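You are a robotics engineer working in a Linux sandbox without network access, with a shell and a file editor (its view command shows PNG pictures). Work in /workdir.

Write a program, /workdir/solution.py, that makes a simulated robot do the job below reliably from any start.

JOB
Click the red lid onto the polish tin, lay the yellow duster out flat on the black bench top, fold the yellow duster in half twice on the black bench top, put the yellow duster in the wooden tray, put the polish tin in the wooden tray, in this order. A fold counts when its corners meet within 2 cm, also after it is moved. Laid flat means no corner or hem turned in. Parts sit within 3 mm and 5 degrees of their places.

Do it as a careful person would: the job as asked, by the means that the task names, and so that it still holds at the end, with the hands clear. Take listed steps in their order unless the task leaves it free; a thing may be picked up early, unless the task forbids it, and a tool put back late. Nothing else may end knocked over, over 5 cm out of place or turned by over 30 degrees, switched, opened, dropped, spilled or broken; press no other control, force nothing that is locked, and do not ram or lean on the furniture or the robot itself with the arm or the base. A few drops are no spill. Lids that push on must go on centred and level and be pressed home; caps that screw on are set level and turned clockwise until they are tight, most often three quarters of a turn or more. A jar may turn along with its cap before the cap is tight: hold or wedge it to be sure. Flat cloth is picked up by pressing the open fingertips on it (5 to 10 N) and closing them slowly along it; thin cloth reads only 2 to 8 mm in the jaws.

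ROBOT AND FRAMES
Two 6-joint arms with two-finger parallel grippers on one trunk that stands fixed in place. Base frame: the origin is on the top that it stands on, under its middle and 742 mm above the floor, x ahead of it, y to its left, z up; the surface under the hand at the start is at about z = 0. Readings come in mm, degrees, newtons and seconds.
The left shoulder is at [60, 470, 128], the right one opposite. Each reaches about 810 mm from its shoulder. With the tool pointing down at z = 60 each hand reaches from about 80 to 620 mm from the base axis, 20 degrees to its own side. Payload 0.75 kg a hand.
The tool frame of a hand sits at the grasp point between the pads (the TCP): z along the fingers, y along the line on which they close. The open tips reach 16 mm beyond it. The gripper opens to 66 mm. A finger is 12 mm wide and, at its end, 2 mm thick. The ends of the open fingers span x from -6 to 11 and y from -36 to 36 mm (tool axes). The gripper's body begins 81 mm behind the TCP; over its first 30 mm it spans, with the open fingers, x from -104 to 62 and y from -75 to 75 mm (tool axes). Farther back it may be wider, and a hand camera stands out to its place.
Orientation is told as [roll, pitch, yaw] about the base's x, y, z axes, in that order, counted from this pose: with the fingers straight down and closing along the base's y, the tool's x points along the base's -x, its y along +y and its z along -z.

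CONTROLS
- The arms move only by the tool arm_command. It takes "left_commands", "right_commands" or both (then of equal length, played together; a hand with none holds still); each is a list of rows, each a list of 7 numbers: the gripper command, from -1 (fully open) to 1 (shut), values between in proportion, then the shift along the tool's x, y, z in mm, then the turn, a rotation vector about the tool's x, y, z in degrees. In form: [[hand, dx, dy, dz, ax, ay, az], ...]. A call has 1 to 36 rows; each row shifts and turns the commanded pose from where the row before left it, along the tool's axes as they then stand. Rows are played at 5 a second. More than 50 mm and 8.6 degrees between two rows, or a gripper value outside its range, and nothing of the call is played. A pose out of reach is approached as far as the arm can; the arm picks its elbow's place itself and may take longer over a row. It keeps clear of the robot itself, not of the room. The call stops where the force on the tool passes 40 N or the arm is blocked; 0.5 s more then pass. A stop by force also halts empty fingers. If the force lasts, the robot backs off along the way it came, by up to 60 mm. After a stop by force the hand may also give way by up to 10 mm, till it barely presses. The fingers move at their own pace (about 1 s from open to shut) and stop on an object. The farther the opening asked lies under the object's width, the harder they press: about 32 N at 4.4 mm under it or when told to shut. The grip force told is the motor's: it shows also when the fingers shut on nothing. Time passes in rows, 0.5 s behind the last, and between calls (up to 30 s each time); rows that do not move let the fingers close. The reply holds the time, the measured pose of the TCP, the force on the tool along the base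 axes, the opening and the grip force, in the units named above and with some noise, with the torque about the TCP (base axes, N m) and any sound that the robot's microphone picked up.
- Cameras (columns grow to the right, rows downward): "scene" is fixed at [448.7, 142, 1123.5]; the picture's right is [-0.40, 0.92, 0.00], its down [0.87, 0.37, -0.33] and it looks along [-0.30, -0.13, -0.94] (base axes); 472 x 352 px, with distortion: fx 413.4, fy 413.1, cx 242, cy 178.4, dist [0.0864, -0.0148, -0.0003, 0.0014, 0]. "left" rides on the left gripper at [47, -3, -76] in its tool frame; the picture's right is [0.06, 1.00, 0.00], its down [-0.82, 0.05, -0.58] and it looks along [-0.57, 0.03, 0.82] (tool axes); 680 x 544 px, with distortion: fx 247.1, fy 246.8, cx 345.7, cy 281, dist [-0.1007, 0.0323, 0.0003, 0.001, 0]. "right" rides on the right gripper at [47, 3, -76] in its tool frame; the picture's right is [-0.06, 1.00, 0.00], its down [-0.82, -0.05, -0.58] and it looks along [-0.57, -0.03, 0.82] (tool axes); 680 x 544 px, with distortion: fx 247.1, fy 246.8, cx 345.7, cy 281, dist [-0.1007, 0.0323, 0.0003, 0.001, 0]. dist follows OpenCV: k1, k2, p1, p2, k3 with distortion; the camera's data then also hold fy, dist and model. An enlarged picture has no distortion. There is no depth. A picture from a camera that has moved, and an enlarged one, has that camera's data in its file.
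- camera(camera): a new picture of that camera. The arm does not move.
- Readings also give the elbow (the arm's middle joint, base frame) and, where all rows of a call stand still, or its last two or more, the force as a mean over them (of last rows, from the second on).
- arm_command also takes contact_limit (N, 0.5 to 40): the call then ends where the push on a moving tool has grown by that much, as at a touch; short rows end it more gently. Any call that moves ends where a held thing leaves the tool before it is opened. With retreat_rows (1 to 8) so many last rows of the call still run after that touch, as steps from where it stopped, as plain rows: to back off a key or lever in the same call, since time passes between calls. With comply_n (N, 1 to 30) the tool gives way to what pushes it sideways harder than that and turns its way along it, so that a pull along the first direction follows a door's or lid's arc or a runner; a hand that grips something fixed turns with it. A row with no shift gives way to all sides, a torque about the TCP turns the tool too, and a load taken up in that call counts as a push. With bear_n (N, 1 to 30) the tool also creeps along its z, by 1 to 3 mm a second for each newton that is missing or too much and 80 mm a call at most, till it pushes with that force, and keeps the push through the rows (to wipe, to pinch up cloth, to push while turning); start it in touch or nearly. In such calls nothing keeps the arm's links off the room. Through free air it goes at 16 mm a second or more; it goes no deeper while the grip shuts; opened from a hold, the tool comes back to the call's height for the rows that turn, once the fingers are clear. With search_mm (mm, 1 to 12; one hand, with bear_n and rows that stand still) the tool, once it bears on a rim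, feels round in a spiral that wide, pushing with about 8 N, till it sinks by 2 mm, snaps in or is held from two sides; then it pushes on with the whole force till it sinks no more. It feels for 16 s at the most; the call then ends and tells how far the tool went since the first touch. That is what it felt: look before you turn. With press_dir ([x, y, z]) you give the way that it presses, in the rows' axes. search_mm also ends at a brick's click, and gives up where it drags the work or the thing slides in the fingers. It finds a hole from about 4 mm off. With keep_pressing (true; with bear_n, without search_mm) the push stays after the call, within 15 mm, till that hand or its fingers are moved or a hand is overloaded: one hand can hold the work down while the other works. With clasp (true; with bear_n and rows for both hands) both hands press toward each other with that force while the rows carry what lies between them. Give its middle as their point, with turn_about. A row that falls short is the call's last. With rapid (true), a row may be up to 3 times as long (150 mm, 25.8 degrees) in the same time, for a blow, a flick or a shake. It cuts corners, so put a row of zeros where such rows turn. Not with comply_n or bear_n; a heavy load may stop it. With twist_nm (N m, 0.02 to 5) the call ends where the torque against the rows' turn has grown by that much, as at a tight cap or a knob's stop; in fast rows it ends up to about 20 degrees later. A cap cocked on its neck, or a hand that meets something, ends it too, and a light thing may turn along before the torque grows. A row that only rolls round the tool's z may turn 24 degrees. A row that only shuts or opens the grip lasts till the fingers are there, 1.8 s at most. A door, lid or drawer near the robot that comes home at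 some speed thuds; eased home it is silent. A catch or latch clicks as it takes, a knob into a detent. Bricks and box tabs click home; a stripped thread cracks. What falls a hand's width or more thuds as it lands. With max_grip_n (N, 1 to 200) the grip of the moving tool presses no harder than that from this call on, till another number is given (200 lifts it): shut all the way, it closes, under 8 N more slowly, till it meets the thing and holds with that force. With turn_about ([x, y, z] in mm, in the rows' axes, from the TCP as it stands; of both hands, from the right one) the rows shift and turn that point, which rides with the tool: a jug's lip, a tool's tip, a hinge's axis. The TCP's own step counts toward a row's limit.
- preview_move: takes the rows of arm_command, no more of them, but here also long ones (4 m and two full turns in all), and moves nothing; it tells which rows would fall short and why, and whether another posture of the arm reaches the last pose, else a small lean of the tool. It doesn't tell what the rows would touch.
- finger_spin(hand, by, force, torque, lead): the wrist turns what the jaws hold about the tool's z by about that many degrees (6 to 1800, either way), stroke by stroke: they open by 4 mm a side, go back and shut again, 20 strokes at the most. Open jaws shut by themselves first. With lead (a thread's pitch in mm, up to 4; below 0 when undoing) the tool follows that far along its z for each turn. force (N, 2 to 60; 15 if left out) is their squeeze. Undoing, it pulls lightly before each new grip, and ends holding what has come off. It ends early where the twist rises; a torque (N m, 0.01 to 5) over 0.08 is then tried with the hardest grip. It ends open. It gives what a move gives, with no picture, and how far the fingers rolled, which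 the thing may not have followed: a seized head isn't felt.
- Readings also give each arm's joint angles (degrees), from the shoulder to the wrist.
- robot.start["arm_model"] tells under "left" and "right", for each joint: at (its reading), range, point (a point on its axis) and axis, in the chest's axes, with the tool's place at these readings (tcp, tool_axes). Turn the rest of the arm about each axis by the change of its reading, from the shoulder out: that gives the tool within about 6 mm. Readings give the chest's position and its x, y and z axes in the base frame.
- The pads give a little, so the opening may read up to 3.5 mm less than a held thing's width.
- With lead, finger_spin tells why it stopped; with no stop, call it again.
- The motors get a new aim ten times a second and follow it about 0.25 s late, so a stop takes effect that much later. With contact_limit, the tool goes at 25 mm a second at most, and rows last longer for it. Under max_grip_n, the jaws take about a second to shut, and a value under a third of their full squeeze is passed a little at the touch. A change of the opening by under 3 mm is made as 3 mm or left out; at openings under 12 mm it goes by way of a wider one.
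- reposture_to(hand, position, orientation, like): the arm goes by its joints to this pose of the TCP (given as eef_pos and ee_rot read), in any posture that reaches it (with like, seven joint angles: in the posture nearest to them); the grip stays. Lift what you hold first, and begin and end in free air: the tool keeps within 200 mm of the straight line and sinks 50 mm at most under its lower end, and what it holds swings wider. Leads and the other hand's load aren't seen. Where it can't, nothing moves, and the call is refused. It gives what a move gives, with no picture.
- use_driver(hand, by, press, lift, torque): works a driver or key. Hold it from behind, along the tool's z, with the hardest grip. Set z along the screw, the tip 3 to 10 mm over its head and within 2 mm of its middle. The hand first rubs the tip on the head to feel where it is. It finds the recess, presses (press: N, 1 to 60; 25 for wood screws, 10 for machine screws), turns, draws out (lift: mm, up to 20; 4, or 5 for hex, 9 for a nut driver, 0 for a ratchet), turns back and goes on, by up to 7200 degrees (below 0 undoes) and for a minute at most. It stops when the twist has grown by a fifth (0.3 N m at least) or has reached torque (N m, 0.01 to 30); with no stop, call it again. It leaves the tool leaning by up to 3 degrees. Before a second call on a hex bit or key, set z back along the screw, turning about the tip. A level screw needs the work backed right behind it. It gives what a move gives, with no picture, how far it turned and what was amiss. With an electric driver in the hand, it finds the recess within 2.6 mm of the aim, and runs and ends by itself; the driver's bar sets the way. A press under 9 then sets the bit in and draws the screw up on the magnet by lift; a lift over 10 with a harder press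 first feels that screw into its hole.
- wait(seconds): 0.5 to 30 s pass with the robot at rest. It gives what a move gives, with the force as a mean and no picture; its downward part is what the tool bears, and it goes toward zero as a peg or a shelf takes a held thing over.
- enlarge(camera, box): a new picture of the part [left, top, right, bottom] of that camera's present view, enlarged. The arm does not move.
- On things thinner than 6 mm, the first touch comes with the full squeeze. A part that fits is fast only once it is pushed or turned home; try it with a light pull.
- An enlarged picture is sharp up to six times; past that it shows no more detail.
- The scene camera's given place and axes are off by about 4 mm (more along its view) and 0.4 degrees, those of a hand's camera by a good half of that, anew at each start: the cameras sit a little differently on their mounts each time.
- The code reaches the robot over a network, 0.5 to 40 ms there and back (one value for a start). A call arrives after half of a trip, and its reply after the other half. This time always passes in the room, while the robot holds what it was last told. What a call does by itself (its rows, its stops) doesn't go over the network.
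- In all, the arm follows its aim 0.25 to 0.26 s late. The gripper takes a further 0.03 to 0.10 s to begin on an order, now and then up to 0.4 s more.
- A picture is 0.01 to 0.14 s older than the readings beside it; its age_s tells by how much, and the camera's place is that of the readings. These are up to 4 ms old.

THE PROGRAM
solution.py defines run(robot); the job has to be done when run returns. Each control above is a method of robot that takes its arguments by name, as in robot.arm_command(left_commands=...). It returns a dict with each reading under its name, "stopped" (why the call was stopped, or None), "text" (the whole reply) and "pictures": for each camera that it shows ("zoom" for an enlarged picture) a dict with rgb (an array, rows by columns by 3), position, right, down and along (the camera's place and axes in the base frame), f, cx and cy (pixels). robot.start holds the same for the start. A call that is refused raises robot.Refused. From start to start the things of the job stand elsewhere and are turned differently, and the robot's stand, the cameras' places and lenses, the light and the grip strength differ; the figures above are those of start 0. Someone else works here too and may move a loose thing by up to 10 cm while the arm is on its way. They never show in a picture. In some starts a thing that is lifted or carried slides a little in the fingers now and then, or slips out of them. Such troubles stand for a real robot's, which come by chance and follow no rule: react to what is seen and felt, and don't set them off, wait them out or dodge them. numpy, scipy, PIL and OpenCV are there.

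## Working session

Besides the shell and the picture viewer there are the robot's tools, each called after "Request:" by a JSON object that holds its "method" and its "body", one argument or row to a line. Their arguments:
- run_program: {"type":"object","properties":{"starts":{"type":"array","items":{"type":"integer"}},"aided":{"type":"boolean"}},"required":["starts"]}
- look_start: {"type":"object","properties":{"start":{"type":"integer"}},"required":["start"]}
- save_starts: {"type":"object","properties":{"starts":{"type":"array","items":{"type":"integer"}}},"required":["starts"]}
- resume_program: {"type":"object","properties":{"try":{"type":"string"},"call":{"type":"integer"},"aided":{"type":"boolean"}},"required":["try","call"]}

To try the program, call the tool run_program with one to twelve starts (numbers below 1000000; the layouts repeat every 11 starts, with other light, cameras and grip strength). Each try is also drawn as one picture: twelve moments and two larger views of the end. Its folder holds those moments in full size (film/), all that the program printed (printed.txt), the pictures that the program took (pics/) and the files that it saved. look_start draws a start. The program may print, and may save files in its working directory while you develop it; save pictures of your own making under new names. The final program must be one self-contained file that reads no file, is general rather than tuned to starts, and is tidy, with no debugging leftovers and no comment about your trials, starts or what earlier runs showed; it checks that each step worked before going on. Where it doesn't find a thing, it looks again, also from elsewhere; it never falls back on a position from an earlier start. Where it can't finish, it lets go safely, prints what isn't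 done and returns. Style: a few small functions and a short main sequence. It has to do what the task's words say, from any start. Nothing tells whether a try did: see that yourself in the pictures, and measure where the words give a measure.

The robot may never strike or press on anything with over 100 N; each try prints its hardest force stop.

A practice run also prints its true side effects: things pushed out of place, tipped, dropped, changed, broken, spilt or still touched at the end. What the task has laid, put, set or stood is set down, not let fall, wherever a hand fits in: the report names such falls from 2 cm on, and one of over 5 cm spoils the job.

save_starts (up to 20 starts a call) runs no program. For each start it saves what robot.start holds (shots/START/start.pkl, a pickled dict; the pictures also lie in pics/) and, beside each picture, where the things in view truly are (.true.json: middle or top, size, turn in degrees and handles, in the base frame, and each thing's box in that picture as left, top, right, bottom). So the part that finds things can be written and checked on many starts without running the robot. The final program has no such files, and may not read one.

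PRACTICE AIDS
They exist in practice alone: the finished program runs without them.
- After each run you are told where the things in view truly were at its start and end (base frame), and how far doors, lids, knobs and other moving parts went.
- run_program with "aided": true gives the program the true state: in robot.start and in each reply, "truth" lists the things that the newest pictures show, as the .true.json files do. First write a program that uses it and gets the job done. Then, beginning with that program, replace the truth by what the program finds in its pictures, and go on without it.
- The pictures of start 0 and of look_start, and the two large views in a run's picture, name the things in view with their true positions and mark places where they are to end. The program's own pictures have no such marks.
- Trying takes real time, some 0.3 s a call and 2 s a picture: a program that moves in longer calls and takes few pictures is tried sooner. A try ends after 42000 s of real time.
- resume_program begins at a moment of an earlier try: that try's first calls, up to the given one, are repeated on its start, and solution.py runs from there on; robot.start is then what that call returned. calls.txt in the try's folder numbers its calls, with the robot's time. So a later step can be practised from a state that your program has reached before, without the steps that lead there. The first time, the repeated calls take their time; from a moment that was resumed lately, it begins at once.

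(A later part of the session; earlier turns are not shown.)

```bash
cd /workdir && cat src/i_flatten.py src/j_fold.py src/k_tray.py src/l_main.py
```

```text
# ---------------------------------------------------------------- laying the duster out

def fetch(rig, points, height):
    """Grab the heap where it is nearest to the free bench and draw it out there. Where the hand has left it."""
    hand, s = rig.near, side(rig.near)
    inner = min(20, 0.2 * np.sqrt(area(points)))
    spots = [spot for spot in Map(points.mean(0), 200, 5).places.reshape(-1, 3) if depth(points, spot) > inner]
    spot = min(spots, key=lambda spot: abs(spot[0] - 230) + 0.3 * abs(spot[1] - 200 * s) + 5 * max(0, 150 - norm(spot + 25 * X)))
    yaw, toward = (0, -140 * s) if spot[0] < 30 else (outward(hand, spot),) * 2
    pose = first(pose for lean in range(24, 60, 4) for pose in [tipped(at(spot, height), aim(yaw, lean, toward))] if reachable(hand, *pose))
    if pose is None:
        raise Trouble("the duster is out of reach")
    porch = vec(np.clip(spot[0], 80, 400), 230 * s, 220), aim(bearing(-pose[1][:, 0]))
    rig.swing({hand: porch})
    rig.move({hand: [backed(pose, 130)]})
    if undisturbed(rig):
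        rig.move({hand: [pose]}, pace=25)
        rig.grip([hand], 0)
    rig.move({hand: [backed(pose, 130), raised(porch, 110)]}, pace=35)
    if rig.opening[hand] == 0 and holds_cloth(rig, hand):
        trail(rig, hand, vec(240, 400 * s, 380), vec(240, 10 * s, 0))
    return vec(240, 10 * s, 0)


def draw_out(rig, points, held, pinch):
    """Hang the duster from a corner, or else from the tip farthest from where it was last held. Where the hand has left it."""
    hand, s = rig.near, side(rig.near)
    found, likeness = kinks(points)
    worth = norm(points[found] - held) * (0.3 + likeness) * (bends(points, 16)[found] > 0)
    poses = (reaching(hand, spot, yaw, (yaw, yaw + 180), range(0, 48, 2))
             for tip in points[found[np.argsort(-worth)]]
             for closing in bearing(points[norm(points - tip) < 45].mean(0) - tip) + vec(0, 45, -45)
             for spot in [pinch_spot(points, tip, closing, pinch.opening, 2)] if spot is not None
             for yaw in yaws_for(hand, spot, closing)[:1])
    pose = first(poses)
    if pose is None:
        return fetch(rig, points, 6)
    hover(rig, {hand: pose}, pinch.opening)
    if not pinch_up(rig, {hand: pose}, pinch):
        let_go(rig, [hand])
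        return held
    trail(rig, hand, vec(135, -10 * s, 425), vec(360, 410 * s, 0))
    return vec(360, 410 * s, 0)


def sheet_drape(rig, edge, way, overhang):
    """How the duster is lifted by an edge and laid down along a way.

    Backward its tail is drawn up over the bench's front. Forward the held corners may be let go beyond it, where they hang out.
    """
    outside = unit(np.cross(edge.b - edge.a, Z))
    head, drag = (BACK, 70) if way[0] < 0 else (BACK + SIDE + overhang, 24 + overhang)
    touch = vec(head, (LANE + edge.length / 2) * side(rig.near), 0) - (SIDE + drag) * way
    return Drape((edge.a + edge.b) / 2, outside, wrap(bearing(way) - bearing(outside)), touch, SIDE, drag)


def choices(rig, points, laid, repeats):
    """Each edge with each way of laying it down and their worth, the best first.

    A short edge that was held last is seldom a hem, and a turned-in hem stays in as long as it runs along the way.
    Only a duster that is nearly open keeps enough weight on the bench to hang over its front.
    """
    found, nearly = [], cover(points) > 0.78
    for edge in flawed_sides(points) if cover(points) > 0.97 else edges(points):
        for way, weight in ((-X, 0.3 if nearly else 1.0), (X, 1.0)):
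            drape = sheet_drape(rig, edge, way, OVERHANG * nearly)
            weight *= np.interp(edge.length, (270, 300), (0.35, 0.8)) if drape.facing @ laid > 0.85 else 1
            weight *= 0.75 ** repeats if abs(drape.twist) < 45 else 1
            found += [(edge.worth * weight, edge, drape)] * int(abs(drape.twist) < 125)
    return sorted(found, key=lambda choice: -choice[0])


def plan_sheet(rig, points, edge, drape, opening, margin):
    """The poses of both hands, which close along the corners' diagonals where they can; None if that is out of reach."""
    ends = sorted((edge.a, edge.b), key=lambda end: side(rig.near) * (turn(drape.twist * Z) @ end)[1])
    plan = {}
    for hand, end in zip((rig.far, rig.near), ends):
        plan[hand] = first(plan_hand(hand, drape, spot, closing, yaw, opening, 1 + (edge.length - norm(edge.b - edge.a)) / 2)
                           for slant in (45, 65, 90, -45, 0)
                           for closing in [bearing(drape.facing) + slant * np.sign(np.cross(drape.facing, end - drape.middle)[2])]
                           for spot in [pinch_spot(points, points[norm(points - end).argmin()], closing, opening, margin)] if spot is not None
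                           for yaw in yaws_for(hand, spot, closing))
        if plan[hand] is None:
            return None
    return plan, drape


def lift_and_lay(rig, plan, pinch):
    """Pinch the cloth with both hands and lay it down as planned. True if both held."""
    poses = {hand: plan[hand][0] for hand in HANDS}
    hover(rig, poses, pinch.opening, 1.5)
    if undisturbed(rig) and pinch_up(rig, poses, pinch):
        lay_down(rig, plan)
        return True
    let_go(rig, HANDS)
    return False


def pull(hand, points, tip, way, fence):
    """The pose in which the shut fingers press just inside a tip of the outline, and the way; None if they cannot draw it so."""
    spot = tip + 10 * unit(points[norm(points - tip) < 16].mean(0) - tip)
    if spot[0] > FRONT or any(x < FOOT[0] and abs(y) > FOOT[1] for x, y, _ in np.linspace(spot, spot + way, 20)):
        return None
    poses = (touching(spot, aim(yaw, lean)) for lean in sorted(range(-48, 49, 6), key=abs) for yaw in outward(hand, spot + way) + vec(0, 45, -45, 90, -90))
    return first(((point, rot), way) for point, rot in poses
                 if all(has_room(p, rot, fence) and reachable(hand, p, rot) for p in (point, point + way, point - 60 * rot[:, 2])))


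def corner_pulls(points):
    """For each hand, the pull on its corner that lies farthest short of its place; none unless all four tips show."""
    square, found = whole_square(points), {}
    middle = np.mean([corner.place for corner in square], 0)
    if all(corner.sharp and norm(corner.place - corner.tip) < 55 for corner in square):
        for corner in sorted(square, key=flaw):
            hand = "left" if corner.out[1] > 0 else "right"
            option = corner.short > 10 and pull(hand, points, corner.tip, corner.place - corner.tip + 8 * corner.out, (middle, side(hand) * Y))
            found.update({hand: option} if option else {})
    return found


def tail_pulls(rig, points):
    """The pulls on the rear corners that bring the duster back from over the bench's front, and square to it."""
    tips = {hand: points[(points @ (side(hand) * Y - X)).argmax()] for hand in HANDS}
    span, middle, s = tips["left"] - tips["right"], sum(tips.values()) / 2, side(rig.near)
    spread = 3 + (norm(span) - span[1]) / 2
    inward = -s * max(0, s * tips[rig.near][1] + spread + 8 - FOOT[1])
    found = {hand: pull(hand, points, tip, vec(BACK - 10 - tip[0], inward + spread * side(hand), 0), (middle, side(hand) * Y)) for hand, tip in tips.items()}
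    if span[1] < 170 or abs(span[0]) > 0.45 * span[1] or not all(found.values()):
        tips = {rig.near: points[points[:, 0].argmin()]}
        found = {hand: pull(hand, points, tip, vec(max(BACK - 10 - tip[0], -110), 0, 0), None) for hand, tip in tips.items()}
    return found if all(found.values()) and max(tip[0] for tip in tips.values()) > BACK + 6 else {}


def tug(rig, pulls):
    """Press the shut fingers on tips of the duster and draw these along the bench."""
    hover(rig, {hand: pose for hand, (pose, _) in pulls.items()}, 0.0, 1.5)
    if undisturbed(rig):
        rig.move({hand: [raised(pose, 2)] for hand, (pose, _) in pulls.items()}, pace=8)
        shares = np.r_[0, 0, 0, np.linspace(0, 1, 4 + int(max(norm(way) for _, way in pulls.values()) / 12))]
        rig.nudge({hand: [(point + share * way, rot) for share in shares] for hand, ((point, rot), way) in pulls.items()}, **pressing(rig, pulls, 4))
    rig.lift(pulls, 60)


def bring_over(rig, points):
    """Pinch the duster where it lies on the tray's side, and draw it out on the free bench."""
    hand, s = rig.far, side(rig.near)
    spots = Map(points.mean(0), 80, 8).places.reshape(-1, 3)
    spot = max(spots, key=lambda spot: depth(points, spot))
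    pose = reaching(hand, at(spot, FLOOR), outward(hand, spot))
    if pose is None:
        raise Trouble("the duster is out of reach")
    hover(rig, {hand: raised(pose, 30)}, 56, 6)
    if undisturbed(rig) and pinch_up(rig, {hand: pose}, Pinch(56, 12)):
        trail(rig, hand, vec(260, -30 * s, 340), vec(260, 170 * s, 0))
    else:
        let_go(rig, [hand])


def slides(rig, points, done):
    """The pulls along the bench that the duster needs before it is judged, given how many it has had since it was lifted."""
    pulls = tail_pulls(rig, points) if done < 1 + (cover(points) > 0.7) and points[:, 0].max() > FRONT + 7 else {}
    return pulls or (corner_pulls(points) if done < 3 and cover(points) > 0.9 else {})


def lay_out(rig):
    """Hang the duster from ever better tips and edges till it lies flat. Its outline."""
    held, laid, drawn, misses, repeats, slid, near_misses = np.zeros(3), np.zeros(3), False, 0, 0, 0, 0
    for number in range(80):
        points = survey(rig)
        pulls = slides(rig, points, slid) if number else {}
        slid = (slid + 1) * bool(pulls)
        if pulls:
            tug(rig, pulls)
            continue
        if number and is_flat(points, 4 * max(0, near_misses - 2)):
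            return points
        near_misses += cover(points) > 0.98
        if points[:, 1].mean() * side(rig.far) > 60:
            bring_over(rig, points)
            continue
        if not 60 < points[:, 0].mean() < 400:
            held, laid, drawn = fetch(rig, survey(rig, 20), 15 - 4 * (number % 3)), np.zeros(3), False
            continue
        pinch = Pinch(48 + 3 * (misses % 4), 11 + 2 * (misses % 3))
        least = 0.03 if drawn or cover(points) > 0.6 else 0.3 if cover(points) > 0.33 else np.inf
        found = first(plan_sheet(rig, points, edge, drape, pinch.opening, 5 + 2 * (misses % 4))
                      for worth, edge, drape in choices(rig, points, laid, repeats)[misses // 3:][:8] if worth > least)
        if found is None:
            before, held = held, draw_out(rig, points, held, pinch)
            laid, drawn, misses, repeats = np.zeros(3), held is not before, (misses + 1) * (held is before), 0
        elif lift_and_lay(rig, found[0], pinch):
            laid = turn(found[1].twist * Z) @ found[1].facing
            held, drawn, misses, repeats = found[1].touch + SIDE * laid, False, 0, (repeats + 1) * (abs(found[1].twist) < 45)
        else:
            misses += 1
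    raise Trouble("the duster does not come to lie flat")


# ---------------------------------------------------------------- folding the duster

def fold(rig, ends, insets, allowances, way, crease, drag, pinch, lean=0, stretch=0, tilt=0):
    """Pinch the cloth's middle line near both ends, lift it so that the halves hang together, and lay them along a way.

    The lower half takes the longer way round the crease, and gets an allowance for that at each end (far hand first).
    The crease comes to lie at the given place, once the loose ends have been drawn straight over a length `drag`.
    """
    across = np.cross(unit(ends[0] - ends[1]), Z)
    across *= np.sign(across @ (way + 0.5 * X))
    far, near = (end - allowance * across for end, allowance in zip(ends, allowances))
    line = unit(near - far)
    ahead = unit(across - (across @ line) * line)
    drape = Drape((far + near) / 2, ahead, wrap(bearing(way) - bearing(ahead)), crease - (SIDE / 2 + drag) * way, SIDE / 2, drag, tilt)
    spots = {rig.far: far + insets[0] * line, rig.near: near - insets[1] * line}
    plan = {hand: first(plan_hand(hand, drape, spot, bearing(ahead), yaw, pinch.opening, stretch, lean)
                        for yaw in yaws_for(hand, spot, bearing(ahead))) for hand, spot in spots.items()}
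    return all(plan.values()) and lift_and_lay(rig, plan, pinch)


def crossings(points, spot, line):
    """Where a line through a spot inside the outline enters and leaves it."""
    ahead, close = (points - spot) @ line, np.abs((points - spot) @ np.cross(line, Z)) < 25
    return [spot + np.median(ahead[close & (ahead * sign > 0)]) * line for sign in (-1, 1)]


def fold_once(rig, points):
    """Fold the flat duster into a strip whose crease faces the tray."""
    s, pairs = side(rig.near), by_hand(rig, squared(points))
    middle, line = sum(pairs.values()).mean(0) / 2, unit(pairs[rig.near].mean(0) - pairs[rig.far].mean(0))
    return fold(rig, crossings(points, middle, line), (9, 9), (8, 6.5), -s * Y, vec(BACK + SIDE / 2 + 4, 13 * s, 0), 50, Pinch(44, 10))


def fold_again(rig, points):
    """Fold the strip into a square whose new crease faces the robot. The middle line stands square on the strip's open edge.

    The unequal allowances meet halfway the shift between the halves that the tray's rim will cause.
    """
    s, (a, b) = side(rig.near), by_hand(rig, corners(points))[rig.near]
    line = unit(np.cross(a - b, Z)) * np.sign(np.cross(a - b, Z)[1] * s)
    ends = crossings(points, (a + b) / 2 - SIDE / 4 * line, line)
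    return fold(rig, ends, (10, 14), (3, 5.7), -X, vec(170, (13 + SIDE / 4) * s, 0), 165, Pinch(46, 21, 28), lean=30, stretch=-4, tilt=12)


def is_strip(points):
    return is_folded(points, SIDE, SIDE / 2)


def is_packet(points):
    return is_folded(points, SIDE / 2, SIDE / 2)


def fold_twice(rig, points):
    """Make both folds, trying again where a pinch has left the duster as it was. Its outline, or None if a fold went wrong."""
    for step, before, after in ((fold_once, is_flat, is_strip), (fold_again, is_strip, is_packet)):
        for _ in range(4):
            step(rig, points)
            points = survey(rig, 6)
            if not before(points):
                break
        if not after(points):
            return None
    return points


# ---------------------------------------------------------------- the tray

FLOOR, INNER = 6.0, vec(153, 113)  # the height of the tray's floor, and half its inner length and width
Tray = namedtuple("Tray", "middle length across")  # `length` points ahead, `across` away from where the duster is folded
# The way of the duster's closed corner from the rim on: along and across the tray from the duster's place, height, and the duster's slant.
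COURSE = ((68, -114, 56, 25), (35, -45, 56, 25), (-7, 46, FLOOR + 30, 30), (-50, 60, FLOOR + 11, 42))


def locate_tray(rig):
    park(rig)
    middle, angle = search(rig, find_tray, "tray")
    length = heading(angle) * np.sign(heading(angle)[0])
    return Tray(middle, length, np.cross(length, Z) * side(rig.near))


def room_in(tray, points):
    """How far the outermost of the points lies inside the tray's walls."""
    return (INNER - np.abs((points - tray.middle) @ np.column_stack([tray.length, tray.across]))).min()


def corner_toward(points, way):
    """The way from the middle of a square outline to that corner which lies most nearly along a given way."""
    quad = corners(points)
    return max(unit(quad - quad.mean(0)), key=lambda diagonal: diagonal @ way)


def slanted(tray, angle):
    """The way across the tray, turned so far toward its back."""
    return np.cos(np.radians(angle)) * tray.across - np.sin(np.radians(angle)) * tray.length


def steer(rig, hand, start, goal, twist):
    """Press the open fingers on the folded duster, and slide it to a goal while turning it by `twist`."""
    yaw, count = outward(hand, goal) - twist / 2, int(max(abs(twist) / 7, norm(goal - start) / 12)) + 2
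    path = [tipped(start + share * (goal - start) + 4 * Z, aim(yaw + share * twist)) for share in np.r_[0, 0, 0, 0, np.linspace(0, 1, count)]]
    if not (reachable(hand, *path[0]) and reachable(hand, *path[-1])):
        raise Trouble("the folded duster is out of reach")
    hover(rig, {hand: raised(path[0], 8)}, WIDEST, 6)
    if undisturbed(rig):
        rig.move({hand: [path[0]]}, pace=8)
        rig.nudge({hand: path}, bear_n=5)
    rig.lift([hand], 60)


def tow(rig, points, out, tray, slot, bite):
    """Hold all four layers down with one fingertip, gather the closed corner against it and draw the duster over the rim."""
    hand, reach, pinch = rig.far, points @ out, Pinch(bite + 16, 9)
    tip = points[reach > reach.max() - 25].mean(0)
    held = tip + (reach.max() - bite - tip @ out) * out
    stops = [(held + pinch.opening / 2 * out + 3 * Z, out), (held + 25 * out + 48 * Z, out)]
    stops += [(at(slot + along * tray.length + across * tray.across, z), slanted(tray, angle)) for along, across, z, angle in COURSE]
    stops += [(stops[-1][0] + 14 * stops[-1][1] + z * Z, stops[-1][1]) for z in (3, 70)]
    poses = first(poses for yaw in yaws_for(hand, held, bearing(out))
                  for poses in [[reaching(hand, place, yaw + bearing(way) - bearing(out), (yaw, yaw + 180), range(0, 48, 2), None,
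                                          6 * np.cross(Z, way) * (place is stops[0][0])) for place, way in stops]] if all(poses))
    if poses is None:
        raise Trouble("the tray is out of reach")
    hover(rig, {hand: raised(poses[0], 6)}, pinch.opening, 1.5)
    if undisturbed(rig) and pinch_up(rig, {hand: poses[0]}, pinch, corners(points).mean(0)) and rig.move({hand: poses[1:-2]}, pace=16):
        rig.move({hand: [(*pose, 38) for pose in poses[-2:]]}, pace=8)
    else:
        let_go(rig, [hand])


def slide_into_tray(rig, points):
    """Bring the folded duster into one end of the tray. True if it lies there, still folded."""
    closed = side(rig.far) * Y - X
    for attempt in range(8):
        tray = locate_tray(rig)
        if room_in(tray, points) > -2:
            return True
        slot = tray.middle + 38 * np.sign(150.5 - tray.middle[0]) * tray.length
        berth = slot + 130 * tray.length - 266 * tray.across
        middle, closed = corners(points).mean(0), corner_toward(points, closed)
        twist = wrap(bearing(slanted(tray, 25)) - bearing(closed))
        if room_in(tray, middle) > 0:
            steer(rig, rig.far, at(middle, FLOOR), at(slot, FLOOR), 0)
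        elif abs(twist) > 12 or norm(berth - middle) > 25 or (middle - berth) @ tray.across > 12:
            steer(rig, min(HANDS, key=lambda hand: max(norm(at(place, 0) - SHOULDER[hand]) for place in (middle, berth))), middle, berth, twist)
            closed = slanted(tray, 25)
        else:
            tow(rig, points, closed, tray, slot, 36 + attempt)
        points = survey(rig, 10)
        if not is_packet(points):
            break
    return False


def pack_tin(rig):
    """Stand the tin in the free end of the tray; the near hand first passes it to where the far one can reach it."""
    for _ in range(8):
        tray, tin, points = locate_tray(rig), find_tin(rig), survey(rig, 10)
        if room_in(tray, tin) > 22:
            return
        if norm((tin - SHOULDER[rig.far])[:2]) < 565:
            places = [tray.middle + along * tray.length + across * tray.across for along in (-108, 108) for across in (-45, 0, 45)]
            move_tin(rig, rig.far, tin, at(min(places, key=lambda place: depth(points, place)), FLOOR), 44)
        else:
            move_tin(rig, rig.near, tin, vec(260, 25 * side(rig.near), 0), 12)
    raise Trouble("the tin is not in the tray")


# ---------------------------------------------------------------- the job

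def pack_duster(rig):
    """Lay the duster out, fold it twice and put it in the tray, beginning anew wherever the folds are spoilt."""
    clear_bench(rig)
    for _ in range(8):
        packet = fold_twice(rig, lay_out(rig))
        if packet is not None and slide_into_tray(rig, packet):
            return
    raise Trouble("the folds do not come out well")


def give_up(rig):
    """Bring whatever is held down to the bench, and let go of it."""
    for hand in HANDS:
        point, rot = rig.pose(hand)
        if rig.opening[hand] == 0 and holds_cloth(rig, hand):
            rig.move({hand: [(at(point, TIP + 3), rot)]}, pace=8, contact_limit=8)
            rig.grip([hand], WIDEST)


STEPS = (("the lid is not on the tin", close_tin),
         ("the duster is not folded and in the tray", pack_duster),
         ("the tin is not in the tray", pack_tin))


def run(robot):
    rig, left = Rig(robot), list(STEPS)
    try:
        get_ready(rig)
        while left:
            left[0][1](rig)
            left.pop(0)
    except (Trouble, robot.Refused) as trouble:
        print(f"Stopped, as {trouble}:", "; ".join(name for name, _ in left))
        give_up(rig)
    park(rig)
```

```bash
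cd /workdir && ls -d runs/04[34]_* && for s in 100 101 102 103 106; do for r in 043 044; do echo "== $r $s"; ls runs/${r}_start$s/cal.pkl 2>/dev/null; grep -E "^   (tin|tray) " runs/${r}_start$s/log.txt | head -4; done; done
```

```text
runs/043_start100
runs/043_start101
runs/043_start102
runs/043_start103
runs/043_start104
runs/043_start105
runs/043_start106
runs/043_start107
runs/043_start108
runs/043_start109
runs/043_start110
runs/043_start117
runs/044_start100
runs/044_start101
runs/044_start102
runs/044_start103
runs/044_start104
runs/044_start105
runs/044_start106
runs/044_start107
runs/044_start108
runs/044_start109
runs/044_start110
runs/044_start117
== 043 100
runs/043_start100/cal.pkl
   tin t=88 [ 330.9 -316.    38.5] [333.0, -314.0, 33.0]
   tin t=102 [ 277.8 -538.4   38.5] [281.0, -534.0, 33.0]
== 044 100
   tin t=40 [ 331.7 -315.1   38.5] [335.0, -313.0, 33.0]
   tin t=55 [ 277.4 -538.5   38.5] [280.0, -535.0, 33.0]
== 043 101
runs/043_start101/cal.pkl
   tin t=90 [ 292.1 -125.1   38.5] [291.0, -126.0, 33.0]
   tin t=107 [ 278.9 -539.    38.5] [277.0, -537.0, 33.0]
   tray [202. 214.   0.] -4 [203.0, 213.0, 14.0]
   tray [202. 214.   0.] -4 [203.0, 213.0, 14.0]
== 044 101
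   tin t=44 [ 293.  -125.3   38.5] [292.0, -125.0, 33.0]
   tin t=61 [ 278.9 -540.    38.5] [277.0, -538.0, 33.0]
== 043 102
runs/043_start102/cal.pkl
   tin t=87 [ 290.4 -222.8   38.5] [287.0, -219.0, 33.0]
   tin t=102 [ 285.4 -540.9   38.5] [280.0, -535.0, 33.0]
   tray [ 78. 218.   0.] 6 [78.0, 219.0, 14.0]
   tray [ 78. 218.   0.] 6 [78.0, 219.0, 14.0]
== 044 102
== 043 103
runs/043_start103/cal.pkl
   tin t=91 [ 318.4 -191.3   38.5] [315.0, -193.0, 33.0]
   tin t=109 [ 285.1 -541.7   38.5] [281.0, -542.0, 33.0]
== 044 103
   tin t=57 [ 313.8 -195.2   38.5] [311.0, -196.0, 33.0]
   tin t=74 [ 285.2 -541.8   38.5] [281.0, -542.0, 33.0]
== 043 106
runs/043_start106/cal.pkl
   tin t=96 [102.5 130.6  38.5] [100.0, 132.0, 33.0]
   tin t=116 [281.9 539.7  38.5] [280.0, 539.0, 33.0]
   tray [ 238. -250.    0.] -6 [235.0, -248.0, 14.0]
   tray [ 238. -250.    0.] -6 [235.0, -248.0, 14.0]
== 044 106
   tin t=47 [102.7 130.   38.5] [100.0, 132.0, 33.0]
   tin t=67 [283.  539.8  38.5] [281.0, 540.0, 33.0]
```

```bash
cd /workdir && diff <(cat old/src_043/[a-y]_*.py) <(cat src/[a-y]_*.py); head -30 runs/044_start102/log.txt; head -c 1500 runs/044_start102/calls.txt
```

```text
834a835
> Corner = namedtuple("Corner", "place out tip short sharp")  # where it belongs, its way out, the outline's tip there and its state
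934,935c935,936
<     """The corners of the whole duster, laid over a nearly flat outline."""
<     quad = squared(points)
---
>     """The corners of the whole duster, laid over a nearly flat outline. The tip of one that is turned in is not sharp."""
>     quad, bend, found = squared(points), bends(points, 20), []
937c938,947
<     return np.array([quad.mean(0) + SIDE / np.sqrt(2) * heading(angle + k) for k in range(0, 360, 90)])
---
>     for out in map(heading, angle + np.arange(0, 360, 90)):
>         place = quad.mean(0) + SIDE / np.sqrt(2) * out
>         k = (points @ out - 100 * (np.abs((points - place) @ np.cross(out, Z)) > 16)).argmax()
>         found.append(Corner(place, out, points[k], (place - points[k]) @ out, bend[k] > 56))
>     return found
> 
> 
> def flaw(corner):
>     return max(corner.short, 0) + 10 * (not corner.sharp)
> 
938a949,952
> def flawed_sides(points):
>     """The sides of a nearly flat duster, worth the more the more their corners need opening."""
>     square = whole_square(points)
>     return [Edge(1 + (flaw(a) + flaw(b)) / 15, a.place, b.place, SIDE - 3) for a, b in zip(square, square[1:] + square[:1])]
940c954,955
< def is_flat(points):
---
> 
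> def is_flat(points, slack=0):
942,945c957
<     if cover(points) < 0.955:
<         return False
<     quad = squared(points)
<     return sides(quad).min() > SIDE - 14 and min(depth(points, corner) for corner in quad) > -14
---
>     return cover(points) > 0.965 and sides(squared(points)).min() > SIDE - 14 and max(map(flaw, whole_square(points))) < 15 + slack
957a970
> FOOT = 192.0, 342.0  # no fingertip slides behind this x and beyond this y, where the arms stand
1171,1172c1184,1185
<     for edge in edges(points):
<         for way, weight in ((-X, 0.6 if nearly else 1.0), (X, 1.0)):
---
>     for edge in flawed_sides(points) if cover(points) > 0.97 else edges(points):
>         for way, weight in ((-X, 0.3 if nearly else 1.0), (X, 1.0)):
1188c1201
<                            for spot in [pinch_spot(points, end, closing, opening, margin)] if spot is not None
---
>                            for spot in [pinch_spot(points, points[norm(points - end).argmin()], closing, opening, margin)] if spot is not None
1209c1222,1224
<     poses = (touching(spot, aim(yaw, lean)) for lean in sorted(range(-48, 49, 6), key=abs) for yaw in outward(hand, spot) + vec(0, 45, -45, 90, -90))
---
>     if spot[0] > FRONT or any(x < FOOT[0] and abs(y) > FOOT[1] for x, y, _ in np.linspace(spot, spot + way, 20)):
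>         return None
>     poses = (touching(spot, aim(yaw, lean)) for lean in sorted(range(-48, 49, 6), key=abs) for yaw in outward(hand, spot + way) + vec(0, 45, -45, 90, -90))
1211c1226
<                  if spot[0] < FRONT and all(has_room(p, rot, fence) and reachable(hand, p, rot) for p in (point, point + way, point - 60 * rot[:, 2])))
---
>                  if all(has_room(p, rot, fence) and reachable(hand, p, rot) for p in (point, point + way, point - 60 * rot[:, 2])))
1214c1229
< def corner_pulls(rig, points):
---
> def corner_pulls(points):
1216,1227c1231,1237
<     square, bend, found = whole_square(points), bends(points, 12), {}
<     for hand, pair in by_hand(rig, square).items():
<         short = 7
<         for corner in pair:
<             out = unit(corner - square.mean(0))
<             k = (points @ out - 100 * (np.abs((points - corner) @ np.cross(out, Z)) > 16)).argmax()
<             way = corner - points[k]
<             if bend[k] < 45 or norm(way) > 55:
<                 return {}
<             option = pull(hand, points, points[k], way + 8 * out, (square.mean(0), side(hand) * Y))
<             if option and way @ out > short:
<                 short, found[hand] = way @ out, option
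---
>     square, found = whole_square(points), {}
>     middle = np.mean([corner.place for corner in square], 0)
>     if all(corner.sharp and norm(corner.place - corner.tip) < 55 for corner in square):
>         for corner in sorted(square, key=flaw):
>             hand = "left" if corner.out[1] > 0 else "right"
>             option = corner.short > 10 and pull(hand, points, corner.tip, corner.place - corner.tip + 8 * corner.out, (middle, side(hand) * Y))
>             found.update({hand: option} if option else {})
1234,1235c1244,1248
<     span, middle = tips["left"] - tips["right"], sum(tips.values()) / 2
<     if span[1] < 170 or abs(span[0]) > 0.45 * span[1]:
---
>     span, middle, s = tips["left"] - tips["right"], sum(tips.values()) / 2, side(rig.near)
>     spread = 3 + (norm(span) - span[1]) / 2
>     inward = -s * max(0, s * tips[rig.near][1] + spread + 8 - FOOT[1])
>     found = {hand: pull(hand, points, tip, vec(BACK - 10 - tip[0], inward + spread * side(hand), 0), (middle, side(hand) * Y)) for hand, tip in tips.items()}
>     if span[1] < 170 or abs(span[0]) > 0.45 * span[1] or not all(found.values()):
1237,1239c1250
<     spread = 3 + (norm(span) - span[1]) / 2 if len(tips) == 2 else 0
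<     found = {hand: pull(hand, points, tip, vec(BACK - 10 - tip[0], spread * side(hand), 0), (middle, side(hand) * Y) if spread else None)
<              for hand, tip in tips.items()}
---
>         found = {hand: pull(hand, points, tip, vec(max(BACK - 10 - tip[0], -110), 0, 0), None) for hand, tip in tips.items()}
1270,1271c1281,1282
<     pulls = tail_pulls(rig, points) if done < 2 and points[:, 0].max() > FRONT + 7 else {}
<     return pulls or (corner_pulls(rig, points) if done < 4 and cover(points) > 0.9 else {})
---
>     pulls = tail_pulls(rig, points) if done < 1 + (cover(points) > 0.7) and points[:, 0].max() > FRONT + 7 else {}
>     return pulls or (corner_pulls(points) if done < 3 and cover(points) > 0.9 else {})
1276c1287
<     held, laid, drawn, misses, repeats, slid = np.zeros(3), np.zeros(3), False, 0, 0, 0
---
>     held, laid, drawn, misses, repeats, slid, near_misses = np.zeros(3), np.zeros(3), False, 0, 0, 0, 0
1284c1295
<         if number and is_flat(points):
---
>         if number and is_flat(points, 4 * max(0, near_misses - 2)):
1285a1297
>         near_misses += cover(points) > 0.98
1290c1302
<             held, laid, drawn = fetch(rig, survey(rig, 20), 11 - 3 * (number % 3)), np.zeros(3), False
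---
>             held, laid, drawn = fetch(rig, survey(rig, 20), 15 - 4 * (number % 3)), np.zeros(3), False
1293c1305
<         least = 0.03 if drawn or cover(points) > 0.6 else 0.3
---
>         least = 0.03 if drawn or cover(points) > 0.6 else 0.3 if cover(points) > 0.33 else np.inf
1309c1321
< def fold(rig, ends, insets, way, crease, drag, pinch, lean=0, stretch=0, tilt=0):
---
> def fold(rig, ends, insets, allowances, way, crease, drag, pinch, lean=0, stretch=0, tilt=0):
1311a1324
>     The lower half takes the longer way round the crease, and gets an allowance for that at each end (far hand first).
1314,1318c1327,1333
<     line = unit(ends[rig.near] - ends[rig.far])
<     ahead = np.cross(line, Z) * np.sign(np.cross(line, Z) @ (way + 0.5 * X))
<     ends = {hand: end - 3 * ahead for hand, end in ends.items()}  # the lower half takes the longer way round the crease
<     drape = Drape(sum(ends.values()) / 2, ahead, wrap(bearing(way) - bearing(ahead)), crease - (SIDE / 2 + drag) * way, SIDE / 2, drag, tilt)
<     spots = {rig.far: ends[rig.far] + insets[0] * line, rig.near: ends[rig.near] - insets[1] * line}
---
>     across = np.cross(unit(ends[0] - ends[1]), Z)
>     across *= np.sign(across @ (way + 0.5 * X))
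>     far, near = (end - allowance * across for end, allowance in zip(ends, allowances))
>     line = unit(near - far)
>     ahead = unit(across - (across @ line) * line)
>     drape = Drape((far + near) / 2, ahead, wrap(bearing(way) - bearing(ahead)), crease - (SIDE / 2 + drag) * way, SIDE / 2, drag, tilt)
>     spots = {rig.far: far + insets[0] * line, rig.near: near - insets[1] * line}
1324,1327c1339,1342
< def crossing(points, spot, line):
<     """Where the outline is met on the way from a spot inside it along a line."""
<     ahead, aside = (points - spot) @ line, (points - spot) @ np.cross(line, Z)
<     return spot + np.median(ahead[(np.abs(aside) < 25) & (ahead > 0)]) * line
---
> def crossings(points, spot, line):
>     """Where a line through a spot inside the outline enters and leaves it."""
>     ahead, close = (points - spot) @ line, np.abs((points - spot) @ np.cross(line, Z)) < 25
>     return [spot + np.median(ahead[close & (ahead * sign > 0)]) * line for sign in (-1, 1)]
1334,1335c1349
<     ends = {rig.near: crossing(points, middle, line), rig.far: crossing(points, middle, -line)}
<     return fold(rig, ends, (9, 9), -s * Y, vec(BACK + SIDE / 2 + 4, 13 * s, 0), 50, Pinch(44, 10))
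---
>     return fold(rig, crossings(points, middle, line), (9, 9), (8, 6.5), -s * Y, vec(BACK + SIDE / 2 + 4, 13 * s, 0), 50, Pinch(44, 10))
1339c1353,1356
<     """Fold the strip into a square whose new crease faces the robot. The middle line stands square on the strip's open edge."""
---
>     """Fold the strip into a square whose new crease faces the robot. The middle line stands square on the strip's open edge.
> 
>     The unequal allowances meet halfway the shift between the halves that the tray's rim will cause.
>     """
1342,1344c1359,1360
<     middle = (a + b) / 2 - SIDE / 4 * line
<     ends = {rig.near: crossing(points, middle, line), rig.far: crossing(points, middle, -line)}
<     return fold(rig, ends, (10, 14), -X, vec(170, (13 + SIDE / 4) * s, 0), 165, Pinch(46, 21, 28), lean=30, stretch=-4, tilt=12)
---
>     ends = crossings(points, (a + b) / 2 - SIDE / 4 * line, line)
>     return fold(rig, ends, (10, 14), (3, 5.7), -X, vec(170, (13 + SIDE / 4) * s, 0), 165, Pinch(46, 21, 28), lean=30, stretch=-4, tilt=12)
> put_lid_on t=2 right [1.6 0.  0. ]
   STOP t=20 stopped in row 11 (right hand): the held thing left the tool; the commanded pose is now the measured one {'right': (array([ 327.5, -183.6,   60. ]), [1.0, 2.1, 0.8])}
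< put_lid_on False
> put_lid_on t=20 right [0.6 1.5 0. ]
< put_lid_on False
> put_lid_on t=75 right [-1.1  1.2  0. ]
< put_lid_on False
> put_lid_on t=132 right [-1.5 -0.6  0. ]
< put_lid_on False
> put_lid_on t=188 right [-0.1 -1.6  0. ]
< put_lid_on False
> put_lid_on t=234 right [ 1.5 -0.7  0. ]
< put_lid_on False
1 2.0 s arm_command
2 2.0 s camera
3 2.9 s camera
4 4.7 s arm_command
5 6.0 s arm_command
6 6.0 s camera
7 6.8 s arm_command
8 8.5 s arm_command
9 8.5 s camera
10 9.7 s arm_command
11 11.4 s arm_command
12 11.4 s camera
13 12.6 s arm_command
14 13.7 s arm_command
15 15.1 s arm_command
16 16.6 s arm_command
17 19.9 s arm_command
18 20.9 s arm_command
19 22.8 s arm_command
20 22.8 s camera
21 24.6 s arm_command
22 25.9 s arm_command
23 25.9 s camera
24 26.7 s arm_command
25 28.4 s arm_command
26 28.4 s camera
27 30.6 s arm_command
28 32.1 s arm_command
29 32.1 s camera
30 33.3 s arm_command
31 34.4 s arm_command
32 35.1 s arm_command
33 35.8 s arm_command
34 37.4 s arm_command
35 37.4 s camera
36 38.5 s arm_command
37 39.3 s arm_command
38 40.4 s arm_command
39 41.8 s arm_command
40 43.4 s arm_command
41 44.7 s arm_command
42 44.7 s camera
43 46.3 s arm_command
44 47.0 s arm_command
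45 48.2 s arm_command
46 49.5 s arm_command
47 50.4 s arm_command
48 51.9 s arm_command
49 51.9 s camera
50 53.6 s arm_command
51 54.3 s arm_command
52 55.0 s arm_command
53 55.8 s arm_command
54 56.5 s arm_command
55 57.2 s arm_command
56 57.9 s arm_command
57 59.0 s arm_command
58 60.4 s arm_command
59 61.3 s arm_command
60 62.6 s arm_command
61 62.6 s camera
62 64.3 s arm_command
63 65.0 s arm_command
64 65.7 s arm_command
65 66.8 s arm_command
66 68.2 s arm_command
67 69.1 s arm_command
68 71.4 s arm_command
69 73.7 s arm_command
70 74.7 s arm_command
71 75.8 s arm_command
72 77.1 s arm_command
```

```bash
cd /workdir && ls runs/044_start102 runs/044_start102/film | head -60; ls runs/044_start102/pics | head -80; cat runs/044_start102/printed.txt | head
```

```text
runs/044_start102:
calls.txt
film
film.png
log.txt
pics
printed.txt
solution.py

runs/044_start102/film:
00_0s.png
01_9s.png
02_28s.png
03_52s.png
04_74s.png
05_89s.png
06_113s.png
07_134s.png
08_165s.png
09_208s.png
10_243s.png
11_293s.png
000_left.json
000_left.png
000_right.json
000_right.png
000_scene.json
000_scene.png
002_scene.json
002_scene.png
003_scene.json
003_scene.png
006_right.json
006_right.png
010_scene.json
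010_scene.png
013_right.json
013_right.png
023_scene.json
023_scene.png
026_right.json
026_right.png
030_scene.json
030_scene.png
033_right.json
033_right.png
040_right.json
040_right.png
048_right.json
048_right.png
057_right.json
057_right.png
071_right.json
071_right.png
085_scene.json
085_scene.png
088_right.json
088_right.png
092_scene.json
092_scene.png
095_right.json
095_right.png
108_right.json
108_right.png
120_right.json
120_right.png
131_right.json
131_right.png
152_scene.json
152_scene.png
155_right.json
155_right.png
158_scene.json
158_scene.png
161_right.json
161_right.png
170_right.json
170_right.png
185_right.json
185_right.png
201_right.json
201_right.png
215_scene.json
215_scene.png
218_right.json
218_right.png
221_scene.json
221_scene.png
224_right.json
224_right.png
232_right.json
232_right.png
242_right.json
242_right.png
250_right.json
250_right.png
262_scene.json
262_scene.png
265_right.json
265_right.png
268_scene.json
268_scene.png
Stopped, as the lid has not clicked: the lid is not on the tin; the duster is not folded and in the tray
```

```bash
cd /workdir && cat dev/o21.py; python3 dev/o21.py 043; python3 dev/o21.py 044
```

```text
import sys,re,glob,json,numpy as np
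np.set_printoptions(precision=0,suppress=True,linewidth=200)
run=sys.argv[1]
def C(l): return np.array(json.loads(re.search(r'(\[\[.*?\]\]) open',l)[1]),float)
rows1=[];rows2=[]
for d in sorted(glob.glob(f'runs/{run}_start*'),key=lambda d:int(d.split('start')[1])):
    n=int(d.split('start')[1]); s=np.array([1,1 if n%11==7 else -1,1]); L=open(d+'/log.txt').read().splitlines(); last=None; stage=None
    for l in L:
        if l.startswith('> fold_once'):
            stage=1; c=last*s; rear=np.argsort(c[:,0])[:2]; front=np.argsort(c[:,0])[2:]
            tf,tn=rear[np.argsort(c[rear,1])]; bf,bn=front[np.argsort(c[front,1])]; flat=c
        elif l.startswith('> fold_again'): stage=2
        elif l.startswith('> steer'): stage=3
        elif l.startswith('> tow'): stage=4
        elif 'pinch t' in l: w=re.findall(r'w=([\d.]+)',l)[::(-1 if n%11==7 else 1)]
        elif 'duster hang' in l and '[[' in l: hang=C(l)*s
        elif 'duster LIE' in l and '[[' in l:
            last=C(l); c=last*s; k=re.search(r'LIE (\d+)',l)[1]
            if stage==1: print(n,k,'F1 w',w,'| near pair: hang',hang[tn]-hang[bn],'end',c[tn]-c[bn],'| far pair: hang',hang[tf]-hang[bf],'end',c[tf]-c[bf],'| open edge y',c[[bn,tn,bf,tf],1]); rows1.append(np.r_[c[tn]-c[bn],c[tf]-c[bf],hang[tn]-hang[bn],hang[tf]-hang[bf]])
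            if stage==2: m=c.mean(0); print(n,k,'    F2 w',w,'layers bottom-up',*[c[i]-m for i in (bf,tf,tn,bn)][::1],'hang z',hang[[bf,tf,tn,bn],2])
            if stage==4: m=c.mean(0); print(n,k,'    TOW w',w,'layers',*[c[i]-m for i in (bf,tf,tn,bn)])
            stage=None
r=np.array(rows1); print(r.mean(0),r.std(0))
100 9 F1 w ['2.7', '2.1'] | near pair: hang [8. 3. 0.] end [ 6. 10.  1.] | far pair: hang [-2.  1.  8.] end [2. 5. 0.] | open edge y [154. 164. 165. 170.]
100 10     F2 w ['2.9', '3.9'] layers bottom-up [-5. -8.  2.] [-8. -7. -0.] [-0. 22. -0.] [14. -7. -0.] hang z [26. 25. 38. 18.]
101 16 F1 w ['2.4', '2.0'] | near pair: hang [-1.  4. -3.] end [-2. 13.  2.] | far pair: hang [12.  6. 26.] end [10.  4.  0.] | open edge y [149. 162. 167. 171.]
101 17     F2 w ['2.4', '3.1'] layers bottom-up [-1. -2.  1.] [-3.  1.  0.] [ 2.  8. -1.] [ 2. -7.  0.] hang z [22. 30. 27. 27.]
101 19     TOW w ['3.1'] layers [-1.  0.  0.] [-3.  7.  2.] [-1.  2.  2.] [  4. -10.  -4.]
102 20 F1 w ['2.3', '2.3'] | near pair: hang [ 10.  -4. -11.] end [ 2. 16.  0.] | far pair: hang [ 1. 12.  9.] end [ 2. -2.  1.] | open edge y [142. 158. 170. 168.]
102 21     F2 w ['2.8', '4.7'] layers bottom-up [ 3. -2. -2.] [-5.  4. -2.] [-4. 10. -1.] [  5. -11.   6.] hang z [25. 32. 36. 26.]
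102 23     TOW w ['3.6'] layers [ 3.  1. -4.] [-3.  8. -3.] [-5.  4.  1.] [  4. -14.   5.]
103 13 F1 w ['2.2', '2.5'] | near pair: hang [ 1. 11. -3.] end [-1. 10.  0.] | far pair: hang [ 8. -1. 21.] end [17. -8.  2.] | open edge y [155. 165. 167. 159.]
103 14     F2 w ['3.6', '3.4'] layers bottom-up [ 5.  8. -0.] [-24.  12.   5.] [ 8. -5.  1.] [ 10. -15.  -5.] hang z [27. 51. 27. 22.]
103 25 F1 w ['2.2', '1.7'] | near pair: hang [ 6. 14. -6.] end [12. 24.  5.] | far pair: hang [ 0. 28. 14.] end [ 1. -3.  2.] | open edge y [146. 170. 170. 167.]
103 26     F2 w ['3.6', '2.2'] layers bottom-up [ 39. -69.   6.] [-32.  57.  -8.] [-33.  68.  -3.] [ 26. -55.   6.] hang z [-48.  41.  34. -38.]
104 30 F1 w ['1.7', '2.9'] | near pair: hang [ 1.  3. -2.] end [-2.  8.  4.] | far pair: hang [ 2.  5. 10.] end [6. 8. 4.] | open edge y [165. 173. 174. 182.]
104 31     F2 w ['3.2', '2.3'] layers bottom-up [ 16. -32.   0.] [-20.  40.  -4.] [-10.  19.   4.] [ 14. -26.  -0.] hang z [-6. 40. 36.  9.]
105 11 F1 w ['2.3', '2.3'] | near pair: hang [-13.   7.  10.] end [-10.   4.   0.] | far pair: hang [-4. -1. 10.] end [1. 7. 1.] | open edge y [149. 153. 173. 180.]
105 12     F2 w ['3.3', '4.0'] layers bottom-up [ 1. -2. -1.] [-4.  8. -1.] [ 2. -2.  1.] [ 0. -4.  1.] hang z [25. 27. 31. 25.]
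105 14     TOW w ['3.0'] layers [-0.  2. -1.] [-7. 12. -1.] [ 5. -8.  1.] [ 3. -6.  0.]
105 32 F1 w ['2.0', '2.0'] | near pair: hang [-8. 14.  2.] end [-9.  8.  6.] | far pair: hang [-14.  -2.  12.] end [-6.  3.  0.] | open edge y [155. 163. 175. 178.]
105 33     F2 w ['3.3', '2.3'] layers bottom-up [ 19. -44.  -3.] [-23.  45.  -0.] [-16.  28.   5.] [ 21. -28.  -1.] hang z [-25.  26.  29. -26.]
106 15 F1 w ['2.1', '2.1'] | near pair: hang [-6.  8.  1.] end [-8. 14.  7.] | far pair: hang [-8.  2.  7.] end [-3.  6.  0.] | open edge y [152. 166. 167. 173.]
106 16     F2 w ['3.8', '2.4'] layers bottom-up [-34. -38.  -1.] [-10.  52.  -1.] [-5. 42.  1.] [ 49. -54.   1.] hang z [ 1. 22. 24.  1.]
106 30 F1 w ['2.1', '2.1'] | near pair: hang [-7.  1. -1.] end [-7.  6.  0.] | far pair: hang [-9. 12.  5.] end [-1. 11.  5.] | open edge y [154. 160. 151. 162.]
106 31     F2 w ['3.0', '4.3'] layers bottom-up [ -7. -10.   0.] [-10.   4.  -1.] [6. 1. 1.] [10.  4. -1.] hang z [28. 24. 29. 21.]
106 33     TOW w ['2.4'] layers [-5. -6. -0.] [-10.  12.   0.] [ 6. -5.  2.] [ 9. -2. -2.]
107 13 F1 w ['2.0', '2.0'] | near pair: hang [ 1. 11.  0.] end [-1.  5. 11.] | far pair: hang [-2.  8. 12.] end [-1.  1.  7.] | open edge y [163. 168. 172. 173.]
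107 14     F2 w ['3.1', '3.7'] layers bottom-up [-3. -0. -4.] [-5.  3. -6.] [ 4.  2. 10.] [ 4. -4. -2.] hang z [22. 27. 28. 24.]
107 16     TOW w ['7.1'] layers [-4.  4. -4.] [-6.  9. -7.] [ 6. -6. 10.] [ 4. -7.  1.]
108 15 F1 w ['2.2', '2.4'] | near pair: hang [-4.  4.  5.] end [-5.  6.  0.] | far pair: hang [-17.   5.   5.] end [ 0. 21. -1.] | open edge y [157. 163. 151. 172.]
108 16     F2 w ['3.5', '3.5'] layers bottom-up [ 5. -7. -1.] [-7. 11. -1.] [ 0. -4.  2.] [ 1. -1.  0.] hang z [22. 26. 29. 23.]
108 18     TOW w ['3.5'] layers [ 2. -8. -1.] [-6. 22. -1.] [ -0. -10.   3.] [ 4. -6. -0.]
109 10 F1 w ['2.2', '2.2'] | near pair: hang [-3.  4. -1.] end [ 4. 10.  2.] | far pair: hang [-8. 12.  8.] end [-3.  8.  4.] | open edge y [160. 170. 172. 180.]
109 11     F2 w ['2.8', '3.2'] layers bottom-up [  0. -10.  -1.] [-6.  6. -2.] [4. 4. 4.] [ 2. -0. -2.] hang z [20. 23. 29. 21.]
109 13     TOW w ['3.0'] layers [ 2. -4. -1.] [-4. 15. -3.] [ 2. -4.  4.] [-0. -6.  0.]
110 15 F1 w ['2.9', '2.2'] | near pair: hang [-4.  2.  1.] end [-4.  7.  1.] | far pair: hang [3. 4. 9.] end [ 2. -1.  4.] | open edge y [154. 161. 175. 174.]
110 16     F2 w ['3.5', '4.4'] layers bottom-up [ 3. -4.  0.] [ 0. -2. -2.] [-11.  14.  -2.] [ 8. -9.  3.] hang z [20. 25. 42. 21.]
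117 21 F1 w ['2.0', '2.0'] | near pair: hang [-4.  0.  3.] end [-2.  7.  0.] | far pair: hang [-11.   3.   3.] end [-5. 11.  0.] | open edge y [158. 165. 158. 169.]
117 22     F2 w ['1.9', '3.4'] layers bottom-up [ 4. -4. -2.] [-6.  8. -1.] [-0. -2.  2.] [ 4. -2.  0.] hang z [21. 21. 24. 22.]
117 24     TOW w ['3.1'] layers [ 4. -8. -2.] [-4. 11.  4.] [-3.  1. -0.] [ 4. -4. -0.]
[-2. 10.  3.  1.  5.  2. -2.  5. -0. -3.  6. 11.] [6. 5. 3. 6. 7. 2. 6. 5. 5. 8. 7. 6.]
100 13 F1 w ['2.4', '1.8'] | near pair: hang [-7. 34. -5.] end [-12.  22.   0.] | far pair: hang [-11.  10.  14.] end [-12.  -3.   6.] | open edge y [142. 164. 166. 163.]
100 14     F2 w ['3.1', '2.7'] layers bottom-up [ 26. -53.  -2.] [-26.  43.  -2.] [-30.  50.   4.] [ 29. -40.  -0.] hang z [-14.  42.  48. -13.]
100 21 F1 w ['2.0', '1.5'] | near pair: hang [-16.   5.  -3.] end [-14.  13.  -2.] | far pair: hang [-2. 10. 45.] end [-11. -44.   0.] | open edge y [153. 166. 172. 128.]
100 22     F2 w ['2.2', '2.4'] layers bottom-up [4. 4. 0.] [ 10. -24.  -2.] [-23.  24.  -2.] [10. -5.  2.] hang z [22. 12. 54. 19.]
101 13 F1 w ['2.0', '2.4'] | near pair: hang [-18.  13.   5.] end [-20.   2.  10.] | far pair: hang [-24. -20.  25.] end [-23. -27. -11.] | open edge y [160. 162. 180. 153.]
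103 18 F1 w ['2.5', '1.4'] | near pair: hang [ 1. -1. -8.] end [ 5. 18.  0.] | far pair: hang [ 5. 12.  7.] end [ 3. 12. -1.] | open edge y [155. 173. 165. 177.]
103 19     F2 w ['3.4', '3.6'] layers bottom-up [ 15. -16.   0.] [12. -7.  0.] [-13.  18.  -0.] [-15.   4.  -0.] hang z [ 5. 11. 39. 38.]
104 18 F1 w ['2.3', '2.3'] | near pair: hang [10. 26.  0.] end [22. 30. 20.] | far pair: hang [10. 29. 15.] end [10. -1. 12.] | open edge y [143. 173. 176. 175.]
104 19     F2 w ['2.0', '3.8'] layers bottom-up [23.  8. -7.] [ 3. 18. -7.] [-7. -0. 18.] [-18. -25.  -4.] hang z [ 6. 34. 43. 44.]
105 25 F1 w ['2.6', '2.0'] | near pair: hang [ 4. 16.  6.] end [  3. -13.   3.] | far pair: hang [-19.   2.   2.] end [-2.  2.  3.] | open edge y [166. 153. 168. 170.]
105 26     F2 w ['2.0', '3.3'] layers bottom-up [-6. -2.  0.] [-6.  2. -2.] [ 4. -2.  2.] [ 8.  2. -2.] hang z [38. 28. 28. 25.]
105 28     TOW w ['4.3'] layers [-3.  3. -1.] [-6.  6. -1.] [ 4. -8.  3.] [ 5. -1. -1.]
107 14 F1 w ['1.7', '1.7'] | near pair: hang [-12.  11.  -5.] end [-16.  11.  -5.] | far pair: hang [-16.  12.  55.] end [-17. -40.  10.] | open edge y [154. 165. 191. 151.]
107 26 F1 w ['2.0', '2.0'] | near pair: hang [-7. 16. -4.] end [-11.   9.  10.] | far pair: hang [-7. 13. 48.] end [-11. -30.   0.] | open edge y [161. 170. 180. 150.]
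107 27     F2 w ['2.7', '2.7'] layers bottom-up [-3.  6. -2.] [  4. -26.  -2.] [-10.  16.   8.] [ 9.  5. -2.] hang z [25. 10. 41. 23.]
107 29     TOW w ['3.1'] layers [-5.  3. -2.] [  5. -22.  -2.] [-11.  16.   7.] [10.  2. -2.]
108 21 F1 w ['1.9', '1.9'] | near pair: hang [-19.  -1.   3.] end [-22.   8.   1.] | far pair: hang [-14.  -7.  18.] end [-27. -18.   0.] | open edge y [156. 164. 169. 151.]
108 35 F1 w ['2.2', '2.4'] | near pair: hang [-11.   7.  14.] end [-10. -16.   5.] | far pair: hang [-16.  16.  31.] end [-10. -16.   8.] | open edge y [163. 147. 170. 154.]
108 36     F2 w ['3.2', '2.7'] layers bottom-up [-5.  4.  2.] [  1. -16.  -7.] [ 1. -8.  3.] [ 4. 20.  3.] hang z [30. 26. 28. 25.]
109 10 F1 w ['2.0', '1.5'] | near pair: hang [-15.  20.  -5.] end [-26.  14.  -3.] | far pair: hang [-25.  10.  29.] end [-29. -34.   6.] | open edge y [152. 166. 194. 160.]
109 31 F1 w ['2.5', '2.0'] | near pair: hang [13. 14. 58.] end [  3. -42.   4.] | far pair: hang [7. 5. 8.] end [  3. -14.   8.] | open edge y [166. 124. 175. 161.]
109 32     F2 w ['4.8', '2.8'] layers bottom-up [11.  2.  1.] [ 11. -32.  -6.] [ -9. -12.   9.] [-12.  42.  -4.] hang z [12.  2. 37. 45.]
110 20 F1 w ['2.0', '2.3'] | near pair: hang [-18.  13.   6.] end [-26.   2.  11.] | far pair: hang [-9.  4.  8.] end [-6.  2.  3.] | open edge y [156. 158. 173. 175.]
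110 21     F2 w ['3.6', '4.3'] layers bottom-up [ 8. -5. -3.] [ 5.  1. -4.] [-22.   4.   9.] [ 8. -1. -3.] hang z [23. 26. 56. 22.]
110 23     TOW w ['4.5'] layers [ 7. -2. -4.] [ 6.  3. -5.] [-21.   2.  10.] [ 7. -4. -2.]
117 22 F1 w ['2.0', '1.9'] | near pair: hang [28. 41.  4.] end [13. 48.  5.] | far pair: hang [  8. -14.  20.] end [-3.  0. -2.] | open edge y [173. 221. 166. 166.]
[ -8.   8.   4. -10. -15.   3.  -5.  15.   5.  -8.   6.  23.] [14. 21.  6. 11. 17.  6. 14. 12. 16. 11. 12. 16.]
```

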